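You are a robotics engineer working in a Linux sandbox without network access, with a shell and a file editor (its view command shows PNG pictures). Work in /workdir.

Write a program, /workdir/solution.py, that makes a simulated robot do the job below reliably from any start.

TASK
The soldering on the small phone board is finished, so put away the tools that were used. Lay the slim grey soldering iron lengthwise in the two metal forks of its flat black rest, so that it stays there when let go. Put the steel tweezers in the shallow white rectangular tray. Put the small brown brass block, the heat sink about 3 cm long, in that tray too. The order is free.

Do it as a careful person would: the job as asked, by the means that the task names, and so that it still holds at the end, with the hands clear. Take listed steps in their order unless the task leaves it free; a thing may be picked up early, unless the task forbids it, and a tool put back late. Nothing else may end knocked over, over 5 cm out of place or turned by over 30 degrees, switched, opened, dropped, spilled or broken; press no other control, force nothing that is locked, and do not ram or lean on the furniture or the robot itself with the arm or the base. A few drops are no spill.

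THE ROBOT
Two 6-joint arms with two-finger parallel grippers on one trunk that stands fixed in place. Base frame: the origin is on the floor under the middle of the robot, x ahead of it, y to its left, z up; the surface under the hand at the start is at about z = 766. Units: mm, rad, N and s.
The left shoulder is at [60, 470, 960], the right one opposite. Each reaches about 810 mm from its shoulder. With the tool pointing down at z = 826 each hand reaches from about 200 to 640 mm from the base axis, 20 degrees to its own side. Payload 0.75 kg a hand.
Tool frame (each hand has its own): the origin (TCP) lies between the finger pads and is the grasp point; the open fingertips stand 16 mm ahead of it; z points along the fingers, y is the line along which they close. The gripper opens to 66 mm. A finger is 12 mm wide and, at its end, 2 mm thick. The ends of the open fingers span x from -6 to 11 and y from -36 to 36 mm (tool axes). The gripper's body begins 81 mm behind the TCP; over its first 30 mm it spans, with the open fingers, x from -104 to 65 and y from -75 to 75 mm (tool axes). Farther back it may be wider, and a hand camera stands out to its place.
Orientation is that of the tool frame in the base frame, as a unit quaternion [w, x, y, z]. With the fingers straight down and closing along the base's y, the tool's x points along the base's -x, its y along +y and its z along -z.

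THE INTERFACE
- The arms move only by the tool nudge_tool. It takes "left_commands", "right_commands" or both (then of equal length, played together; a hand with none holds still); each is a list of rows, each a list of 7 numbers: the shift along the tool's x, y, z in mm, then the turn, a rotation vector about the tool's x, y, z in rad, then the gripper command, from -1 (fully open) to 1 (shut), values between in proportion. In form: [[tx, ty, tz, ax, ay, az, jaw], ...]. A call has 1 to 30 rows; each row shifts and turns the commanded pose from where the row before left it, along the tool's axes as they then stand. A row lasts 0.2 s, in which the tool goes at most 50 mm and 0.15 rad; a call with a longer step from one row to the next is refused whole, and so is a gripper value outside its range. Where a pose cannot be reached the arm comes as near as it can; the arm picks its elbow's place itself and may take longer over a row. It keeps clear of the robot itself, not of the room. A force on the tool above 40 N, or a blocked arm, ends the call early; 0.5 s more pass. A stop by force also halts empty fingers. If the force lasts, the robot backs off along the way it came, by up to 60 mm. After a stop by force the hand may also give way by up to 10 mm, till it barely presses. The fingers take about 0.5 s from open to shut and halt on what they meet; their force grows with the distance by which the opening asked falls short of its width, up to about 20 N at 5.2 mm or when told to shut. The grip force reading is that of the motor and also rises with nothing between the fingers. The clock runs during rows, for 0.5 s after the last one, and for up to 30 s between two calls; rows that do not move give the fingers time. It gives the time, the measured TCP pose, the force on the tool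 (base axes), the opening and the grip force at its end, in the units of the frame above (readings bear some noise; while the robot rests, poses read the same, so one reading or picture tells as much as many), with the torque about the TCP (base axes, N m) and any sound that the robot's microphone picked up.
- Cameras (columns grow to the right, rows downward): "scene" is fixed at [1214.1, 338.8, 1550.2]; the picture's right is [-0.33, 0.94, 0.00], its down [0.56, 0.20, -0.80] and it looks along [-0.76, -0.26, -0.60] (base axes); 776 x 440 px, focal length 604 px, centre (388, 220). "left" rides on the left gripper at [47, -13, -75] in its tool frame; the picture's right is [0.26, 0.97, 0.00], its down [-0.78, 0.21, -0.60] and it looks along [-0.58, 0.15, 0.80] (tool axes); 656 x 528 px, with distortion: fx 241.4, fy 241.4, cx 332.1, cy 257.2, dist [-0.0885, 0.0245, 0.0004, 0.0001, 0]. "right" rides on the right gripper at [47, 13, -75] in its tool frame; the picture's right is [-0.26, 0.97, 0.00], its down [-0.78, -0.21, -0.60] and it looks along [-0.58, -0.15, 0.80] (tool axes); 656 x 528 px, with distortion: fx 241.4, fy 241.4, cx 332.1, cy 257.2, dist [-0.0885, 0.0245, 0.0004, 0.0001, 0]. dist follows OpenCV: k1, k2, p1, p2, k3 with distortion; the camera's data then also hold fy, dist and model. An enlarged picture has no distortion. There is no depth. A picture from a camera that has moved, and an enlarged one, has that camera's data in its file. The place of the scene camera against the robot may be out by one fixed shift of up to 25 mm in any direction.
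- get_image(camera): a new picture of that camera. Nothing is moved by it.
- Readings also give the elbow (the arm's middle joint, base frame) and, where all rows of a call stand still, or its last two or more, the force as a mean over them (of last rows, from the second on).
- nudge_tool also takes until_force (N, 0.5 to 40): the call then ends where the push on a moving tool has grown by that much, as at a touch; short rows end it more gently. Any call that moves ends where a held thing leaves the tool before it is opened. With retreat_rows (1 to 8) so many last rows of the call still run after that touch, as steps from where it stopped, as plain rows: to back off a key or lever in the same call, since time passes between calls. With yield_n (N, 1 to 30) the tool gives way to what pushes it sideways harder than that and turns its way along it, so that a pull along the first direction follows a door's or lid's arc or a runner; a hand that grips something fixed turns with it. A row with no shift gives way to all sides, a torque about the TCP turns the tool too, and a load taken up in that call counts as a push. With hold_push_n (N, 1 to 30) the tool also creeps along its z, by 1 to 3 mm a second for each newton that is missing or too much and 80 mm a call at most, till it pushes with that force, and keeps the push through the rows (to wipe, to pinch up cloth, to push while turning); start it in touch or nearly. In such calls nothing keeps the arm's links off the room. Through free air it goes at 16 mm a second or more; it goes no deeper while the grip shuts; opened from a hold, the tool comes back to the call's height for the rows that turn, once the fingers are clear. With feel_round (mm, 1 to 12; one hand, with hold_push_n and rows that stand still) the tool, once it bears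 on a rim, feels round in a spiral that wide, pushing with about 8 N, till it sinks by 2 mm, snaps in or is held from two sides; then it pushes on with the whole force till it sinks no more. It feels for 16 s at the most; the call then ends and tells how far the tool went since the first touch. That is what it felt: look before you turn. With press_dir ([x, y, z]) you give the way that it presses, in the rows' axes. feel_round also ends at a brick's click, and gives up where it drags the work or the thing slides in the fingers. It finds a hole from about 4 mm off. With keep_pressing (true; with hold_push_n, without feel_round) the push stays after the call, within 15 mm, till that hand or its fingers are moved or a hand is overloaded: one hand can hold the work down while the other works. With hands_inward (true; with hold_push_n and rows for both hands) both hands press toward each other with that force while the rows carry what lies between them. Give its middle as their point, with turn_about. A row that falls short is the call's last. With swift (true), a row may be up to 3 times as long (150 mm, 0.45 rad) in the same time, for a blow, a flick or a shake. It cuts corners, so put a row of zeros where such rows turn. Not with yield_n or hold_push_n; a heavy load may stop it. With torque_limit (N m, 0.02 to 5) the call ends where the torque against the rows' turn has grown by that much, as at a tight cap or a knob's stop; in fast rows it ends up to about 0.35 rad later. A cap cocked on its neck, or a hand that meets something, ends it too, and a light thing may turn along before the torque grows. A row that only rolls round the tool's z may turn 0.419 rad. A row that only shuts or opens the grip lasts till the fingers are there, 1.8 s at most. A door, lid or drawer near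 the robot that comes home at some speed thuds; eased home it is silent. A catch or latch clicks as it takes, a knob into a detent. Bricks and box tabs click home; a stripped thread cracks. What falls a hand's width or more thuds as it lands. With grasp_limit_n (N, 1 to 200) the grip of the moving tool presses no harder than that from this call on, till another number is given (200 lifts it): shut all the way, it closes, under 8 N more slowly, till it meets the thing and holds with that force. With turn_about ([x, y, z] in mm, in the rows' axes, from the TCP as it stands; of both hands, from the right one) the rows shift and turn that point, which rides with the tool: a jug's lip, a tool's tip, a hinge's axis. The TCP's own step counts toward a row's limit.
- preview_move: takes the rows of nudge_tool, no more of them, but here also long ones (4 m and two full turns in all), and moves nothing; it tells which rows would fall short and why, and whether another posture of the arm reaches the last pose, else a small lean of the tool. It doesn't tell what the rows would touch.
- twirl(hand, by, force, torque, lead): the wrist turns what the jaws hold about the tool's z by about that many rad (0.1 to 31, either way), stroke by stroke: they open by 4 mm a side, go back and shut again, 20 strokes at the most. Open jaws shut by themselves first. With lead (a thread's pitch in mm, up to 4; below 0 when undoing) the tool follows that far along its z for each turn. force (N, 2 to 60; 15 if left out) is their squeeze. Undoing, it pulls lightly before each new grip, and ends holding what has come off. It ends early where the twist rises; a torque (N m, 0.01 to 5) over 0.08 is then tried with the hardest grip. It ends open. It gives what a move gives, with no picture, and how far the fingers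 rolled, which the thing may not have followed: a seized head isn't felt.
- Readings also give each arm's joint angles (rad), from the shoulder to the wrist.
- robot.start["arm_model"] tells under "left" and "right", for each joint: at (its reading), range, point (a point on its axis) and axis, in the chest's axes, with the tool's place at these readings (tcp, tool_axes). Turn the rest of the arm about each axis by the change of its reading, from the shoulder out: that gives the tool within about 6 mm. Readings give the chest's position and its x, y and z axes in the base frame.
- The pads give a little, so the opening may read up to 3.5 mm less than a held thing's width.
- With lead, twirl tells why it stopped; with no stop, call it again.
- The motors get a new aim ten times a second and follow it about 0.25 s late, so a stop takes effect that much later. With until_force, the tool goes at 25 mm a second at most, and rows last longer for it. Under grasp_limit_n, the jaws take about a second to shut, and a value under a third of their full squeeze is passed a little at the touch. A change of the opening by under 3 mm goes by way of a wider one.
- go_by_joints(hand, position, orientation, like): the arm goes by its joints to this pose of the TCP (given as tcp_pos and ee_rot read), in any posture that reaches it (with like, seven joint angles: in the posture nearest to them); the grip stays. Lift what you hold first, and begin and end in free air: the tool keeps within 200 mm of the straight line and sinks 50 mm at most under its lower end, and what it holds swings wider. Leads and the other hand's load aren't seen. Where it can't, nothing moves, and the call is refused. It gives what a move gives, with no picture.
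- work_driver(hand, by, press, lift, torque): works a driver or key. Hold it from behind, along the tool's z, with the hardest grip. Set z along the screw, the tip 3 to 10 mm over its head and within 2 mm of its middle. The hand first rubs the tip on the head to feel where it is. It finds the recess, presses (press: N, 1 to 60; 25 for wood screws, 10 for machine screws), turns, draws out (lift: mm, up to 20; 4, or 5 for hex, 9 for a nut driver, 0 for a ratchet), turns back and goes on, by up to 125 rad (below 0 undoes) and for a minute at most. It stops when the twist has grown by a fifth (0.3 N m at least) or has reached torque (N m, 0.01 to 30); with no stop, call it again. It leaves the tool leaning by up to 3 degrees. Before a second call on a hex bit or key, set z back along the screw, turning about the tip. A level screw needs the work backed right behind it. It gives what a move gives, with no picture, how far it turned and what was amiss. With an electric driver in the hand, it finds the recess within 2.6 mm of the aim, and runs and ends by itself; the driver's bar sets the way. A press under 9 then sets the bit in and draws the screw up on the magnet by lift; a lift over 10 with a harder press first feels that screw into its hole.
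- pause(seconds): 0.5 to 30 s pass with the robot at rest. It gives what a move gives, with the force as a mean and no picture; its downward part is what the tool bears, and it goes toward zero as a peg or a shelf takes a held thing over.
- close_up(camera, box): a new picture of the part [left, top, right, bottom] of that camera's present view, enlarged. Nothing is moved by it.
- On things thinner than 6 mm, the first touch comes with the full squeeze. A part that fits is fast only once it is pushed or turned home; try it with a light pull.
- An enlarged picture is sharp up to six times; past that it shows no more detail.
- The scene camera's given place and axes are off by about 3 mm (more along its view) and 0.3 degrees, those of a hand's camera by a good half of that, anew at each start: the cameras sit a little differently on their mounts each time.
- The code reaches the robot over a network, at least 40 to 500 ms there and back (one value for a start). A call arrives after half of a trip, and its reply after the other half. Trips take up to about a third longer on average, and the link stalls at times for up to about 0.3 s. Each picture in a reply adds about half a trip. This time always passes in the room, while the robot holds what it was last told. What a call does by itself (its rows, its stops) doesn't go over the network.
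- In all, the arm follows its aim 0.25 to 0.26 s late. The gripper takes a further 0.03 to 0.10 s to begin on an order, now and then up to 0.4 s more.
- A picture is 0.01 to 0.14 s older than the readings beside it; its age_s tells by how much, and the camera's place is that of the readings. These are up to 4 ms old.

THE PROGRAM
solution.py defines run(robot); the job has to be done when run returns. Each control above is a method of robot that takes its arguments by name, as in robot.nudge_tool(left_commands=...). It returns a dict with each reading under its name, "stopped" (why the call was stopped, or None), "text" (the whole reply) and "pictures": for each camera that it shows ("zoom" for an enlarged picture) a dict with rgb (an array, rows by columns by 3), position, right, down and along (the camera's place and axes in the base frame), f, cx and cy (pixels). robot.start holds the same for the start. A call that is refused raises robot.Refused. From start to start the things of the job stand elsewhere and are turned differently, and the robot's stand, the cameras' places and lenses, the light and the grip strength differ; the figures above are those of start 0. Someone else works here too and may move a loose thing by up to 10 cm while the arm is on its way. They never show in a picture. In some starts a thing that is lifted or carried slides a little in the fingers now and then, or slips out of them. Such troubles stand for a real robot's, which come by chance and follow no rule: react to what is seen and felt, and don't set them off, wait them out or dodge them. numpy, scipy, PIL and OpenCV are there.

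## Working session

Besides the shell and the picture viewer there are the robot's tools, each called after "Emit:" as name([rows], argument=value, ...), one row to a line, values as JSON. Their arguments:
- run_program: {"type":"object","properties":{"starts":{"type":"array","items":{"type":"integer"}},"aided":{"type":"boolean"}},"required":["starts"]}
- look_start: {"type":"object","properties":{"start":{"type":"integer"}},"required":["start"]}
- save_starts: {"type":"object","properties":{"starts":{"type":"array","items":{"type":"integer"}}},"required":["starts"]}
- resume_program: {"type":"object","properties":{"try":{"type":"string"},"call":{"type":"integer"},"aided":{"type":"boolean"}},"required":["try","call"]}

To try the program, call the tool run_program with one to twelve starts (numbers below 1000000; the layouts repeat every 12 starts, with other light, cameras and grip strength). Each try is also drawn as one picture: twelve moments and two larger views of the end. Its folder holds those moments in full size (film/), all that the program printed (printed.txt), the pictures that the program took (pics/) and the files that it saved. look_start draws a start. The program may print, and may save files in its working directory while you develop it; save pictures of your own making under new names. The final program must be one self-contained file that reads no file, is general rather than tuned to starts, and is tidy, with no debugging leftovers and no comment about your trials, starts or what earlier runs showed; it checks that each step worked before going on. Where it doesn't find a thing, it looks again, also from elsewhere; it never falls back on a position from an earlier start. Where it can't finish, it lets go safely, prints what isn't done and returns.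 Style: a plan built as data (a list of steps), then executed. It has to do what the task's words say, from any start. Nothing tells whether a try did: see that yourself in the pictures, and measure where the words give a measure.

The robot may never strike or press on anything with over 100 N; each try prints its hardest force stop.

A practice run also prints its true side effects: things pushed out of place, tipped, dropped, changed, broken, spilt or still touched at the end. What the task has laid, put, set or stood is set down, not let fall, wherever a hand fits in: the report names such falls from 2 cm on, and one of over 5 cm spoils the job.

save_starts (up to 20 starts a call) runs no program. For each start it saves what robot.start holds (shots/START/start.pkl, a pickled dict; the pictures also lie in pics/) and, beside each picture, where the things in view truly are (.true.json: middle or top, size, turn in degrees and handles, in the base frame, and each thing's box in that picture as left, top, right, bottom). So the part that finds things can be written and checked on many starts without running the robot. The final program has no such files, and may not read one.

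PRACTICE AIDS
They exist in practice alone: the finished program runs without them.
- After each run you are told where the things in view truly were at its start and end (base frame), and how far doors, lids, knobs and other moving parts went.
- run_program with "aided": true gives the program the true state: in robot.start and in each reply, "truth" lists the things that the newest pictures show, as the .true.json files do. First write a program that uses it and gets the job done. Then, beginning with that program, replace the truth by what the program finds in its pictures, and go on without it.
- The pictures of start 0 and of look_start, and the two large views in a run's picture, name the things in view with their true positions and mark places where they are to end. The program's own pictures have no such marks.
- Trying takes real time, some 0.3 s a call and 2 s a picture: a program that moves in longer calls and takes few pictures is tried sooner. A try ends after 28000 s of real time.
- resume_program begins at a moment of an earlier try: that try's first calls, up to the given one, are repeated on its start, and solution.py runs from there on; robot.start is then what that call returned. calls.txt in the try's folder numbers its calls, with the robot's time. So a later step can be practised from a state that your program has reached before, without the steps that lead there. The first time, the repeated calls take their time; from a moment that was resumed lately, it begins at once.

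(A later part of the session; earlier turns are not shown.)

```bash
cd /workdir; wc -l src/*; cat src/10_head.py src/30_shapes.py src/50_arm.py
```

```text
   99 src/10_head.py
  233 src/20_view.py
  202 src/30_shapes.py
  177 src/40_find.py
  207 src/50_arm.py
  113 src/55_plan.py
  447 src/60_work.py
 1478 total
"""Put away the soldering tools: the iron into its rest, the tweezers and the heat sink into the tray.

The arms' readings are too rough for this, so all is measured in a bench frame: close-ups of the
scene camera give a map of the bench, each hand picture is located against that map, and wire
models of the things are fitted to the pictures' edges. Units are mm and rad.
"""
from collections import Counter, namedtuple
from contextlib import suppress
from functools import cached_property, lru_cache, partial
from itertools import chain, product

import cv2
import numpy as np
from scipy import sparse
from scipy.spatial import KDTree

MAT = 769.5                          # height of the work mat in the bench frame
AREA = (230, 790, -330, 400)         # the part of the bench that the arms can serve: x0, x1, y0, y1
EX, EY, UP = np.eye(3)
DEG = np.pi / 180


class Setback(Exception):
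    """A step did not work; the job that it belongs to may be begun again."""


# ---------------------------------------------------------------- geometry

def norm(v):
    return np.linalg.norm(v, axis=-1)


def unit(v):
    v = np.asarray(v, float)
    return v / np.maximum(norm(v), 1e-9)[..., None]


def turn(vector):
    """The rotation matrix of a rotation vector."""
    return cv2.Rodrigues(np.array(vector, float))[0]


def turn_vector(matrix):
    return cv2.Rodrigues(np.array(matrix, float))[0].ravel()


def wrap(angle):
    return (angle + np.pi) % (2 * np.pi) - np.pi


def bearing(v):
    return np.arctan2(v[1], v[0])


def lattice(*values):
    return np.array(list(product(*values)), float)


class Pose(namedtuple("Pose", "p R")):
    """A frame: its origin p, and its axes as the columns of R."""

    def __call__(self, points):
        return np.asarray(points, float) @ self.R.T + self.p

    def __matmul__(self, other):
        return Pose(self(other.p), self.R @ other.R)

    def __sub__(self, other):
        """The shift and the turn that take the other frame to this one."""
        return np.r_[self.p - other.p, turn_vector(self.R @ other.R.T)]

    def inverse(self):
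        return Pose(-self.R.T @ self.p, self.R.T)

    def moved(self, step):
        return Pose(self.p + step[:3], turn(step[3:6]) @ self.R)

    def swung(self, point, vector):
        rotation = turn(vector)
        return Pose(point + rotation @ (self.p - point), rotation @ self.R)

    def raised(self, height):
        return Pose(self.p + height * UP, self.R)

    def levelled(self):
        """The frame with its steepest axis set upright."""
        axis = self.R[:, abs(self.R[2]).argmax()]
        return self.swung(self.p, unit(np.cross(axis, UP) * axis[2]) * np.arccos(min(abs(axis[2]), 1)))


def level(x, y, z, yaw=0.0):
    return Pose(np.array([x, y, z], float), turn(yaw * UP))


def bench_grid(step, z):
    x, y = np.meshgrid(np.arange(AREA[0], AREA[1], step), np.arange(AREA[2], AREA[3], step), indexing="ij")
    return np.stack([x, y, np.full(x.shape, z)], -1)


# ---------------------------------------------------------------- shapes
# A shape is a function of the eye's place that gives points on its visible edges, and their directions.
# Each thing's x runs along its length, toward the tips of the iron and of the tweezers.

def along(segments, spacing=2.0):
    points, directions = [], []
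    for a, b in np.asarray(segments, float):
        count = max(2, round(norm(b - a) / spacing))
        points.append(a + (b - a) * (np.arange(count)[:, None] + 0.5) / count)
        directions.append(np.tile(unit(b - a), (count, 1)))
    return np.vstack(points), np.vstack(directions)


def hidden(points, eye, boxes):
    """Which points lie behind one of the boxes, each given by its lowest and its highest corner."""
    ray = eye - points + 1e-9
    covered = np.zeros(len(points), bool)
    for low, high in np.asarray(boxes, float):
        a, b = (low + 0.05 - points) / ray, (high - 0.05 - points) / ray
        covered |= np.maximum(np.minimum(a, b).max(1), 0) < np.maximum(a, b).min(1)
    return covered


def gaps(points, boxes):
    """How far each point is from the nearest box; below 0 inside it."""
    low, high = np.transpose(boxes, (1, 0, 2))
    return np.maximum(low - points[:, None], points[:, None] - high).max(-1).min(-1)


def box_edges(box):
    corners = lattice(*zip(*box))
    return [(a, b) for a in corners for b in corners if (a != b).sum() == 1 and (a <= b).all()]


def solid(boxes, segments, spacing=2.0):
    points, directions = along(segments, spacing)

    def shape(eye):
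        shown = ~hidden(points, eye, boxes)
        return points[shown], directions[shown]

    return shape


def ring(corners):
    return np.stack([corners, np.roll(corners, -1, 0)], 1)


BLOCK_SIDES, BLOCK_HALF = ring([(-11.6, 9.4, 0), (-11.5, -9.3, 0), (11.4, -7.5, 0), (13.0, 7.4, 0)]), 4.5


def block_shape(eye):
    facing = np.cross(BLOCK_SIDES[:, 1] - BLOCK_SIDES[:, 0], eye - BLOCK_SIDES[:, 0])[:, 2] < 0
    top = np.copysign(BLOCK_HALF, eye[2]) * UP
    posts = BLOCK_SIDES[facing != np.roll(facing, 1), :1] * 0.96 + [top, -top]
    return along(np.vstack([BLOCK_SIDES + top, BLOCK_SIDES[facing] - top, posts]), 1.5)


TRAY_INSIDE, TRAY_FLOOR, TRAY_RIM = np.array([58.0, 38.0]), 2.0, 12.0
TRAY_BOXES = [((-60, -40, 0), (60, 40, 2)), ((-60, -40, 0), (-58, 40, 12)), ((58, -40, 0), (60, 40, 12)),
              ((-60, -40, 0), (60, -38, 12)), ((-60, 38, 0), (60, 40, 12))]
tray_shape = solid(TRAY_BOXES, [*box_edges(((-60, -40, 0), (60, 40, 12))),
                                *ring([(58, 38, 12), (-58, 38, 12), (-58, -38, 12), (58, -38, 12)])])

FORK_SEATS, FORK_GAP, PRONG = np.array([(-56.0, 0, 16.5), (27.0, 0, 20.5)]), 11.5, 16.0
REST_BOXES = [((-85, -34.7, -6), (85, 34.7, 0))] + [
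    ((x - 3, y0, z0), (x + 3, y1, z1)) for x, _, z in FORK_SEATS
    for y0, y1, z0, z1 in ((-20, 20, 0, z), (-20, -FORK_GAP, z, z + PRONG), (FORK_GAP, 20, z, z + PRONG))]
rest_shape = solid(REST_BOXES, [edge for box in REST_BOXES for edge in box_edges(box)])

IRON_PROFILE = np.array([(-97, 3), (-63, 5.4), (-58, 6.3), (3.5, 6.8), (12, 7.3), (30, 6.8), (41, 8.2), (46, 8.2),
                         (50, 2.6), (78, 2.6), (95, 0.3)])
IRON_RINGS = lattice((-63.0, 3.5, 50.0, 78.0), np.linspace(-1, 1, 11))


def iron_radius(x):
    return np.interp(x, *IRON_PROFILE.T)


def iron_shape(eye):
    distance, facing = norm(eye[1:]), bearing(eye[1:])

    def surface(x, angle):
        return np.stack([x, iron_radius(x) * np.cos(facing + angle), iron_radius(x) * np.sin(facing + angle)], -1)

    x = np.tile(np.r_[-94:46:2.0, 52:92:2.0], 2)
    rim = np.arccos(np.minimum(iron_radius(x) / distance, 1)) * np.repeat([1, -1], len(x) // 2)
    joint, angle = IRON_RINGS.T
    points = np.vstack([surface(x, rim), surface(joint, angle)])
    return points, unit(np.vstack([surface(x + 0.5, rim), surface(joint, angle + 0.05)]) - points)


TWEEZERS_PROFILE = np.array([(-60, 4.7), (-42, 4.8), (-20, 5), (0, 4.8), (20, 3.8), (40, 2), (60, 0.5)])
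LEAF, SPREAD = 1.2, 0.094


def tweezers_leaves(spread):
    """The outer top edges of the two leaves, which stand on edge."""
    x, z = TWEEZERS_PROFILE.T
    return [np.c_[x, side * (LEAF + spread * np.maximum(x - x[1], 0)), z] for side in (1, -1)]


def tweezers_shape(eye, spread=SPREAD):
    near, far = tweezers_leaves(spread)
    lines = [near, far]
    if abs(eye[1]) > 0.3 * abs(eye[2]):
        lines.append(near * (1, 1, -1))
    if spread and abs(eye[1]) < 3 * abs(eye[2]):
        lines += [near[2:] - LEAF * EY, far[2:] + LEAF * EY]
    sides = along([pair for line in lines for pair in zip(line, line[1:])])
    ends = along([(near[0], far[0]), (near[-1], near[-1] - LEAF * EY), (far[-1], far[-1] + LEAF * EY)], 0.3)
    return [np.vstack(part) * np.copysign(1, [1, eye[1], eye[2]]) for part in zip(sides, ends)]


# The gripper, in the tool frame.
WIDE, EMPTY = 66.0, 0.5              # its full opening, and the opening under which it holds nothing
PAD = np.array([3.6, 0.0, 12.5])
TIP_CORNERS = np.array([(-1.25, 0, 16), (8.5, 0, 16)])
BODY = [lattice((-30, 30), (-76, 76), (-135, -70)), lattice((-104, 0), (-35, 35), (-150, -81)),
        lattice((0, 66), (-35, 35), (-150, -72)), lattice((-45, 45), (-45, 45), (-260, -120))]


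def fingers_shape(opening):
    """The outline of the fingertips as their own hand's camera sees it."""
    lines = np.array([TIP_CORNERS, ((-1.25, 0, 16), (-4.85, 0, -4)), ((8.5, 1.2, 16), (14.5, 3.8, -4))])
    lines = lines + opening / 2 * EY
    return solid([], np.vstack([lines, lines * (1, -1, 1)]), 1.0)


def finger_parts(opening, own_camera):
    """Convex point sets that hold what the gripper hides from its own camera, or from another."""
    tip = lattice((-2.5, 9.5), (-0.7, 2), (17,))
    knee = lattice((-13, 26), (-0.7, 10), (-36,))
    root = np.vstack([lattice((-16, 32), (-1, 14), (-34, -52)),
                      lattice((-200 if own_camera else -30, 28), (-3, 30), (-72,))])
    parts = [(np.vstack(part) + opening / 2 * EY) * (1, side, 1)
             for side in (1, -1) for part in ((tip, knee), (knee, root))]
    return parts if own_camera else parts + BODY


# ---------------------------------------------------------------- kinds of things

def tone(rgb):
    """Log brightness, redness and blueness of white-balanced colours."""
    logs = np.log(rgb + 0.03)
    return np.stack([logs.mean(-1), logs[..., 0] - logs[..., 1], logs[..., 2] - logs[..., 1]], -1)


class Paint(namedtuple("Paint", "tone tolerance")):
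    def likeness(self, tones):
        return 1 / (1 + norm((tones - self.tone) / self.tolerance) ** 4)


SLATE = Paint((-0.62, -0.08, 0.21), (0.45, 0.11, 0.11))
BLACK = Paint((-1.15, -0.02, 0.06), (0.45, 0.1, 0.13))
BRASS = Paint((-0.75, 0.05, -0.29), (0.55, 0.14, 0.17))
WHITE = Paint((-0.05, -0.02, 0.01), (0.35, 0.1, 0.12))
STEEL = Paint((-0.6, 0.0, -0.12), (0.8, 0.2, 0.3))

# A place to grip a thing, in its frame; the fingertips go down by depth past the point.
Hold = namedtuple("Hold", "point across width depth cost")


class Kind:
    """What is known of a thing beforehand.

    paints: its colours, each with points that show it.  stances: the ways in which it may lie on level ground.
    sure: the support that nothing else on a bench gives to its shape.  boxes: what it hides other things behind.
    holds: where to grip it.  gripped: its shape in the fingers.  landing: the shape to make room for.
    """

    def __init__(self, name, shape, paints, stances, sure, boxes=(), holds=(), gripped=None, landing=None, rolls=False):
        self.name, self.shape, self.paints, self.stances, self.sure = name, shape, paints, stances, sure
        self.boxes, self.holds, self.gripped, self.rolls = boxes, holds, gripped or shape, rolls
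        eyes = [eye for eye in lattice((0,), (-900, 1, 900), (-900, 1, 900)) if norm(eye) > 9]
        self.points = np.vstack([shape(eye)[0] for eye in eyes])
        self.landing = np.vstack([(landing or shape)(eye)[0] for eye in eyes])
        self.radius = norm(self.points).max()


def on_side(height, axis, pitch=0.0):
    return Pose(height * UP, turn(pitch * EY) @ turn(np.pi / 2 * axis))


TRAY = Kind("tray", tray_shape, [(WHITE, lattice(range(-45, 46, 15), (-24, 0, 24), (2,)))],
            [level(0, 0, -2)], 0.6, TRAY_BOXES)
REST = Kind("iron rest", rest_shape, [(BLACK, lattice((-76, -35, -15, 5, 58, 76), (-26, 0, 26), (0,)))],
            [level(0, 0, 14)], 0.56, REST_BOXES)
IRON = Kind("soldering iron", iron_shape,
            [(SLATE, lattice(range(-56, 0, 6), (0,), (0,))), (BLACK, lattice(range(10, 45, 6), (0,), (0,)))],
            [level(0, 0, 7)], 0.63, rolls=True,
            holds=[Hold((x, 0, 0), EY, 13.2, 5.0, abs(x) / 40) for x in (-47, -14, -4, 20)])
TWEEZERS = Kind("tweezers", tweezers_shape, [(STEEL, lattice(range(-58, -35, 3), (0,), (3,)))],
                [level(0, 0, 5), on_side(5.4, EX, -SPREAD)], 0.67,
                gripped=partial(tweezers_shape, spread=0), landing=partial(tweezers_shape, spread=SPREAD / 2),
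                holds=[Hold((x, 0, 0), across, 11.0, 2.0, abs(x) / 15 + 2 * (abs(x) > 10))
                       for x in (-45, -26, -10, 0, 9, 22, 38) for across in (EY, UP)])
BLOCK = Kind("heat sink", block_shape, [(BRASS, lattice((-8, -3, 3, 8), (-4, 0, 4), (4,)))],
             [level(0, 0, BLOCK_HALF), on_side(8.5, EX)], 0.59,
             holds=[Hold((0, 0, 0), across, width, 2.0, 0.0) for across, width in ((EY, 17.5), (EX, 24.5), (UP, 9.0))])


# ---------------------------------------------------------------- the arms

def pointing(yaw, lean=0.0, roll=0.0):
    """Tool axes with the fingers down and the camera looking toward yaw; lean swings the fingers that way."""
    return turn(yaw * UP) @ turn(roll * EX) @ turn(-lean * EY) @ np.diag([-1.0, 1, -1])


Fix = namedtuple("Fix", "read camera covariance")


class Arm:
    """One arm, moved to poses of the bench frame in spite of its soft joints and its rough readings."""

    # How far the command must lead each joint to turn it backward, and forward, against friction and weight.
    LEADS = np.array([(-3, -28, -2, -4, -13, -4), (3, 15, 14, 4, -2, 4)]) / 1000
    # Expected errors of the readings: of the six joints, and the shift and the turn of the bench frame.
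    DOUBTS = np.r_[np.array([0.7, 0.7, 0.9, 2.2, 2.2, 2.6]) * DEG, 18, 18, 5, 0.01, 0.01, 0.01]

    def __init__(self, robot, name):
        self.robot, self.name, self.side = robot, name, 1 if name == "left" else -1
        model = robot.start["arm_model"][name]
        joints = np.vstack([np.array(model["point"])[[1, 3, 5]], model["tcp"]]) + robot.start["chest position"]
        self.shoulder, self.links = joints[0], norm(np.diff(joints, axis=0))
        self.note(robot.start)
        self.command, self.jaw = self.read, -1.0
        self.mount = self.read.inverse() @ View(robot.start["pictures"][name]).pose
        self.leads, self.fixes, self.offset = self.LEADS.copy(), [], np.zeros(6)
        self.load, self.grip = None, None           # the kind of thing held, and its pose in the tool frame
        self.release = WIDE                         # the opening that lets it go

    def note(self, reply):
        w, *v = reply[self.name + "_ee_rot"]
        self.read = Pose(np.array(reply[self.name + "_tcp_pos"], float), turn(unit(v) * 2 * np.arctan2(norm(v), w)))
        self.opening = reply[self.name + "_opening"]

    def calibrate(self, views):
        """Find how the camera sits to the fingertips, from its views of them, which are posed in the tool frame."""
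        fingers = best(fit(fingers_shape(self.opening), level(x, y, 0), views, (2, 2, 2, 0.002, 0.002, 0.002), 2.0)
                       for x, y in lattice((-2, 0, 2), (-2, 0, 2)))
        LOG("mount", self.name, fingers.pose.p, fingers.support)  #DEV
        self.mount = fingers.pose.inverse() @ self.mount

    def wrist(self, tool):
        return tool.p - self.links[2] * tool.R[:, 2]

    def joints(self, tool):
        """The joints' angles, axes and points for a tool pose, with the elbow up."""
        upper, lower, _ = self.links
        wrist, fingers = self.wrist(tool), tool.R[:, 2]
        span = norm(wrist - self.shoulder)
        ahead, side, _ = turn(bearing(wrist - self.shoulder) * UP).T
        rise = np.arccos(np.clip((upper ** 2 + span ** 2 - lower ** 2) / (2 * upper * span), -1, 1))
        elbow = self.shoulder + turn(-rise * side) @ (wrist - self.shoulder) * upper / span
        forearm = unit(wrist - elbow)
        hinge = unit(np.cross(forearm, fingers))
        axes = np.array([UP, side, side, forearm, hinge, fingers])
        before = np.array([EX, UP, elbow - self.shoulder, side, forearm, hinge])
        after = np.array([ahead, elbow - self.shoulder, forearm, hinge, fingers, tool.R[:, 1]])
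        angles = np.arctan2((np.cross(before, after) * axes).sum(1), (before * after).sum(1))
        return angles, axes, np.array([self.shoulder, self.shoulder, elbow, wrist, wrist, wrist])

    def parts(self):
        """Convex point sets that hold the gripper and the forearm."""
        tool, cube = self.tool, lattice(*[(-32, 32)] * 3)
        forearm = np.vstack([joint + cube for joint in self.joints(tool)[2][2:4]])
        return [tool(part) for part in finger_parts(self.opening, False)] + [forearm]

    def strain(self, tool):
        """How awkward a pose, as it would be read, is for the arm: 0 when easy, infinite when out of the question."""
        angles = self.joints(tool)[0]
        span = norm(self.wrist(tool) - self.shoulder)
        if span > 592 or angles[1] > 1.39 or not 0.15 < angles[4] < 2.1 or abs(angles[5]) > 2.85:
            return np.inf
        return (max(0, span - 515) / 25) ** 2 + (max(0, 0.6 - angles[4]) / 0.2) ** 2 + (angles[5] / 2.4) ** 4

    def error(self, read):
        """What must be added to a read pose to get the true one, as the located pictures, the near ones most, tell."""
        def basis(pose):
            _, axes, points = self.joints(pose)
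            axes, points = np.vstack([axes, np.eye(3)]), np.vstack([points, np.tile([450, 0, MAT], (3, 1))])
            turns = np.hstack([np.cross(axes, pose.p - points), axes]).T
            return np.hstack([turns[:, :6], np.eye(6, 3), turns[:, 6:]])

        normal, pull = np.diag(self.DOUBTS ** -2), np.zeros(12)
        for fix in self.fixes:
            tool = fix.camera @ self.mount.inverse()
            lever = np.eye(6)
            lever[:3, 3:] = np.cross(np.eye(3), tool.p - fix.camera.p).T
            away = norm((read - fix.read) * np.repeat([1, 100], 3))
            unmodelled = np.diag(np.repeat([0.15, 0.001], 3) * (1 + away / 25)) ** 2
            slope = basis(fix.read)
            weighted = slope.T @ np.linalg.inv(lever @ fix.covariance @ lever.T + unmodelled)
            normal, pull = normal + weighted @ slope, pull + weighted @ (tool - fix.read)
        return basis(read) @ np.linalg.solve(normal, pull)

    @property
    def tool(self):
        return self.read.moved(self.error(self.read))

    def reading(self, tool):
        """What the arm will read when the tool is at this pose."""
        return tool.moved(-self.error(tool.moved(-self.error(tool))))

    def led(self, pose, leads):
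        """The command whose joints lead those of the pose by so much."""
        _, axes, points = self.joints(pose)
        for point, vector in zip(points[::-1], (axes * leads[:, None])[::-1]):
            pose = pose.swung(point, vector)
        return pose

    def send(self, commands, jaws=None):
        """Play the commanded poses, a row each. Gives whether they ran to their end."""
        rows, before = [], (self.command, self.jaw)
        for k, pose in enumerate(commands):
            step = self.command.inverse() @ pose
            self.command, self.jaw = pose, self.jaw if jaws is None else jaws[k]
            rows.append([float(value) for value in (*step.p, *turn_vector(step.R), self.jaw)])
            if len(rows) == 30 or k == len(commands) - 1:
                try:
                    reply = self.robot.nudge_tool(**{self.name + "_commands": rows})
                except self.robot.Refused as refusal:
                    self.command, self.jaw = before
                    raise Setback(str(refusal)) from refusal
                before = self.command, self.jaw
                self.note(reply)
                if reply["stopped"] or "out of reach" in reply["text"]:
                    LOG("STOP", reply["stopped"], reply["text"][reply["text"].find("chest axes"):])  #DEV
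                    self.command = self.read
                    return False
                rows = []
        return True

    def path(self, aim, pace):
        """Poses from here to the aim, in a straight line, turning the way that the wrist can."""
        start = self.read

        def heading(pose):
            outward = bearing(pose.p - self.shoulder)
            return outward + wrap(bearing(pose.R[:, 1]) - np.pi / 2 - outward)

        spin = (heading(aim) - heading(start)) * UP
        tilt = turn_vector(turn(-spin) @ aim.R @ start.R.T)
        length = max(norm(aim.p - start.p), 280 * (norm(spin) + norm(tilt)))
        shares = (1 - np.cos(np.linspace(0, np.pi, 3 + int(np.pi / 2 * length / pace)))) / 2
        return [Pose(start.p + s * (aim.p - start.p), turn(s * spin) @ turn(s * tilt) @ start.R) for s in shares]

    def stroke(self, aim, pace):
        """Go to a read pose once, each joint led by its friction, and learn from where the joints come to rest."""
        path = self.path(aim, pace)
        angles = np.array([self.joints(pose)[0] for pose in path])
        steps = np.diff(angles, axis=0)
        ways = np.sign(steps) * (abs(steps).sum(0) > [0.0005, 0.0006, 0.001, 0.002, 0.002, 0.003])
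        middle, half = self.leads.mean(0), np.diff(self.leads, axis=0)[0] / 2
        commands = [self.led(pose, middle + half * way) for pose, way in zip(path, [ways[0] * 0.8, *ways])]
        if not self.send(commands + [commands[-1], self.led(aim, middle)]):
            return False
        short = angles[-1] - self.joints(self.read)[0]
        self.leads = np.clip(self.leads + 0.8 * short * (ways[-1] == [[-1], [1]]),
                             self.LEADS - 0.016, self.LEADS + 0.016)
        LOG("  stroke", self.name, len(commands), ways[-1].astype(int), (short * 1000).round(1), "miss", (aim - self.read)[:3], quiet=1)  #DEV
        return True

    def move(self, tool, pace=28.0, within=6.0, strokes=5):
        """Bring the tool to a pose of the bench frame. pace: the longest step, in mm a row."""
        aim, stops = self.reading(tool), 0
        span = self.wrist(aim) - self.shoulder
        excess = max(0, norm(span) - self.links[:2].sum() + 8)
        if excess > 25:
            raise Setback(f"the {self.name} arm does not reach")
        aim = Pose(aim.p - unit(span) * excess, aim.R)
        for count in range(strokes):
            stops += not self.stroke(aim, pace)
            if self.load and self.opening < EMPTY:
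                self.load = None
                self.open(self.release, rows=4)
                raise Setback("it slipped out of the fingers")
            miss = norm((aim - self.read) * np.repeat([1, 60], 3))
            if miss < within + 0.3 * count or stops > 2:
                break
        if miss > within + 12:
            raise Setback(f"the {self.name} arm was held up")

    def open(self, opening, rows=1):
        jaws = np.linspace(1 - 2 * self.opening / WIDE, 1 - 2 * opening / WIDE, rows + 1).clip(-1, 1)
        self.send([self.command] * (rows + 2), [*jaws[1:], jaws[-1], jaws[-1]])

    def travel(self, goal):
        """Take the empty hand to a pose, over all that stands on the mat."""
        tool = self.tool
        if tool.p[2] < MAT + 85:
            self.move(tool.raised(MAT + 95 - tool.p[2]), 20)
        self.move(goal.raised(max(0, MAT + 95 - goal.p[2])), 38)

    def park(self):
        """Draw the empty hand back. It first leaves the bench's side: upward at the start, later inward."""
        tool, home = self.tool, Pose(np.array([250.0, 230 * self.side, 1060]), pointing(0))
        if norm(tool.p - home.p) > 30:
            outward = self.side * tool.p[1] - 150
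            if outward > 0 and self.fixes:
                self.travel(Pose(tool.p - min(outward, 60) * self.side * EY, tool.R))
            elif outward > 0 and tool.p[2] < home.p[2]:
                self.move(tool.raised(home.p[2] - tool.p[2]))
            self.travel(home)
        if self.opening < WIDE - 1:
            self.open(WIDE)
```

```bash
cd /workdir; cat src/55_plan.py; cat solution.py; ls runs/020_start107 runs/020_start107/pics
```

```text
# ---------------------------------------------------------------- where to grip, and where to set down

Grasp = namedtuple("Grasp", "arm hold tool")           # tool: the tool's pose in the thing's frame
OPEN_BY, RELEASE_BY = 13.0, 8.0                        # how much wider than the thing the fingers come and go


def finger_points(opening):
    points = np.array([(x, opening / 2 + y, z) for z in (16, 12, 7, 0, -10, -22) for y in (0, 3.3 - 0.13 * z)
                       for x in np.linspace(-4.1 + 0.18 * z, 13.3 - 0.3 * z, 5)])
    return np.vstack([points, points * (1, -1, 1)])


@lru_cache
def finger_sweep(opening):
    """Points of the space that the fingers pass through as they shut."""
    return np.vstack([finger_points(width) for width in np.arange(opening, 0, -2)])


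def distance(points, kind, pose):
    """How near the points come to a thing; below 0 where they are inside one of its boxes."""
    points = pose.inverse()(points)
    return gaps(points, kind.boxes).min() if kind.boxes else norm(points[:, None] - kind.points[::9]).min() - 1.5


def footprints(points):
    """A search tree of where these points are, as seen from above."""
    return KDTree(np.vstack([points[:, :2], (9999, 9999)]))


def crowding(room):
    """The cost of leaving the fingers only so much room."""
    return 0.3 * max(0, 6 - room) ** 2 if room > -0.5 else np.inf


def posture(arm, tool, fence):
    """The cost of a tool pose: for the arm's strain, for leaning, and for a gripper's body that comes low,
    or near the fence, which is the y beyond which tall things stand."""
    body = tool(np.vstack(BODY))
    headroom, leeway = body[:, 2].min() - MAT, fence - body[:, 1].max()
    if headroom < 24 or leeway < 0:
        return np.inf
    lean = np.arccos(np.clip(-tool.R[2, 2], -1, 1))
    return (arm.strain(tool.moved(-arm.offset)) + (lean / 0.3) ** 2 + (max(0, 55 - headroom) / 15) ** 2
            + (max(0, 25 - leeway) / 12) ** 2)


def ways_to_grip(kind, pose):
    """Tool poses that put the pads on a thing, each with its cost and its hold."""
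    leans = np.arange(-20, 26 if kind.rolls else 46, 5) * DEG
    skews = np.array([0, -7, 7, -14, 14]) * DEG
    for hold, side, lean, skew in product(kind.holds, (1, -1), leans, skews):
        across, point = side * pose.R @ hold.across, pose(hold.point)
        if abs(across[2]) < 0.6:
            yaw = bearing(across) - np.pi / 2 + (0 if kind.rolls else skew)
            axes = pointing(yaw, lean)
            tool = Pose(point - axes @ PAD, axes)
            tool = tool.raised(point[2] - hold.depth - tool(TIP_CORNERS)[:, 2].min())
            if kind.rolls:
                tool = tool.swung(point, skew * pose.R[:, 0]).raised(6 * abs(skew))
            yield hold.cost + abs(skew) * (6 if kind.rolls else 20), hold, tool


def seat_in_forks():
    """The iron's pose in the rest's frame: its barrel in the low fork, its steel shaft in the high one."""
    shaft = 56.0
    return level(*(FORK_SEATS[1] + (-shaft, 0, iron_radius(shaft))))


def berths_in_forks(pose, outline, others):
    """Poses in the rest's frame for the iron, each with its cost."""
    return [(0.0, seat_in_forks() @ Pose(0 * UP, turn(roll * DEG * EX))) for roll in range(-40, 41, 4)]


def lies_in_forks(kind, pose):
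    """Whether the iron, at this pose in the rest's frame, lies on the seats of both forks."""
    if pose.R[0, 0] < 0.95 or abs(pose.R[2, 0]) > 2.2 * DEG:
        return False
    spots = (FORK_SEATS[:, 0] - pose.p[0]) / pose.R[0, 0]
    off = pose(np.outer(spots, EX)) - FORK_SEATS - np.outer(iron_radius(spots), UP)
    return 48 < spots[1] < 75 and (abs(off) < (1, FORK_GAP + 1, 4)).all()


def berths_in_tray(pose, outline, others):
    """Poses in the tray's frame for a thing that now has this one, each with a cost for the lack of room round it."""
    flat = pose.levelled().R
    outline = outline @ flat.T
    height = TRAY_FLOOR - outline[:, 2].min()
    outline = outline[outline[:, 2] + height < TRAY_RIM + 3, :2].astype(np.float32)
    outline = along(ring(cv2.convexHull(outline)[:, 0]), 3.0)[0]
    taken = footprints(others)
    berths = []
    for yaw in wrap(np.arange(0, 2 * np.pi, 3 / norm(outline).max())):
        points = outline @ turn(yaw * UP)[:2, :2].T
        low, high = -TRAY_INSIDE - points.min(0), TRAY_INSIDE - points.max(0)
        if (low < high).all():
            spots = lattice(np.linspace(low[0], high[0], 24), np.linspace(low[1], high[1], 15))
            room = np.minimum(np.minimum(spots - low, high - spots).min(1),
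                              taken.query(spots[:, None] + points)[0].min(1) - 1.5)
            for half in np.split(np.arange(len(spots)), 2):
                k = half[room[half].argmax()]
                if room[k] > 0:
                    berths.append((30 / (1 + room[k]) + 0.4 * abs(yaw),
                                   level(*spots[k], height, yaw) @ Pose(0 * UP, flat)))
    return berths


def lies_in_tray(kind, pose):
    """Whether a thing, at this pose in the tray's frame, is down below the rim on every side."""
    points = pose(kind.points)
    beyond = np.hstack([points[:, :2] - TRAY_INSIDE, -points[:, :2] - TRAY_INSIDE]).T
    return all(side.max() < 4 and points[side > side.max() - 3, 2].min() < TRAY_RIM - 1.5 for side in beyond)


import numpy as np
def show(r,tag):
    t=[(x.get('centre'),x.get('yaw')) for x in r.get('truth') or [] if 'heat' in x['name']]
    print(tag,r['left_tcp_pos'],r['left_opening'],r['left_grasp_force'],t)
def run(robot):
    show(robot.start,'start')
    robot.get_image(camera='left')
    for w in (24,20,16.5,13,9,0):
        r=robot.nudge_tool(left_commands=[[0]*6+[1-w/33]]*3); show(r,w)
        robot.close_up(camera='left',box=[232,150,432,310])
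runs/020_start107:
calls.txt
film
film.png
pics
printed.txt
solution.py

runs/020_start107/pics:
152_left.json
152_left.png
154_zoom.json
154_zoom.png
156_zoom.json
156_zoom.png
158_zoom.json
158_zoom.png
161_zoom.json
161_zoom.png
163_zoom.json
163_zoom.png
165_zoom.json
165_zoom.png
```

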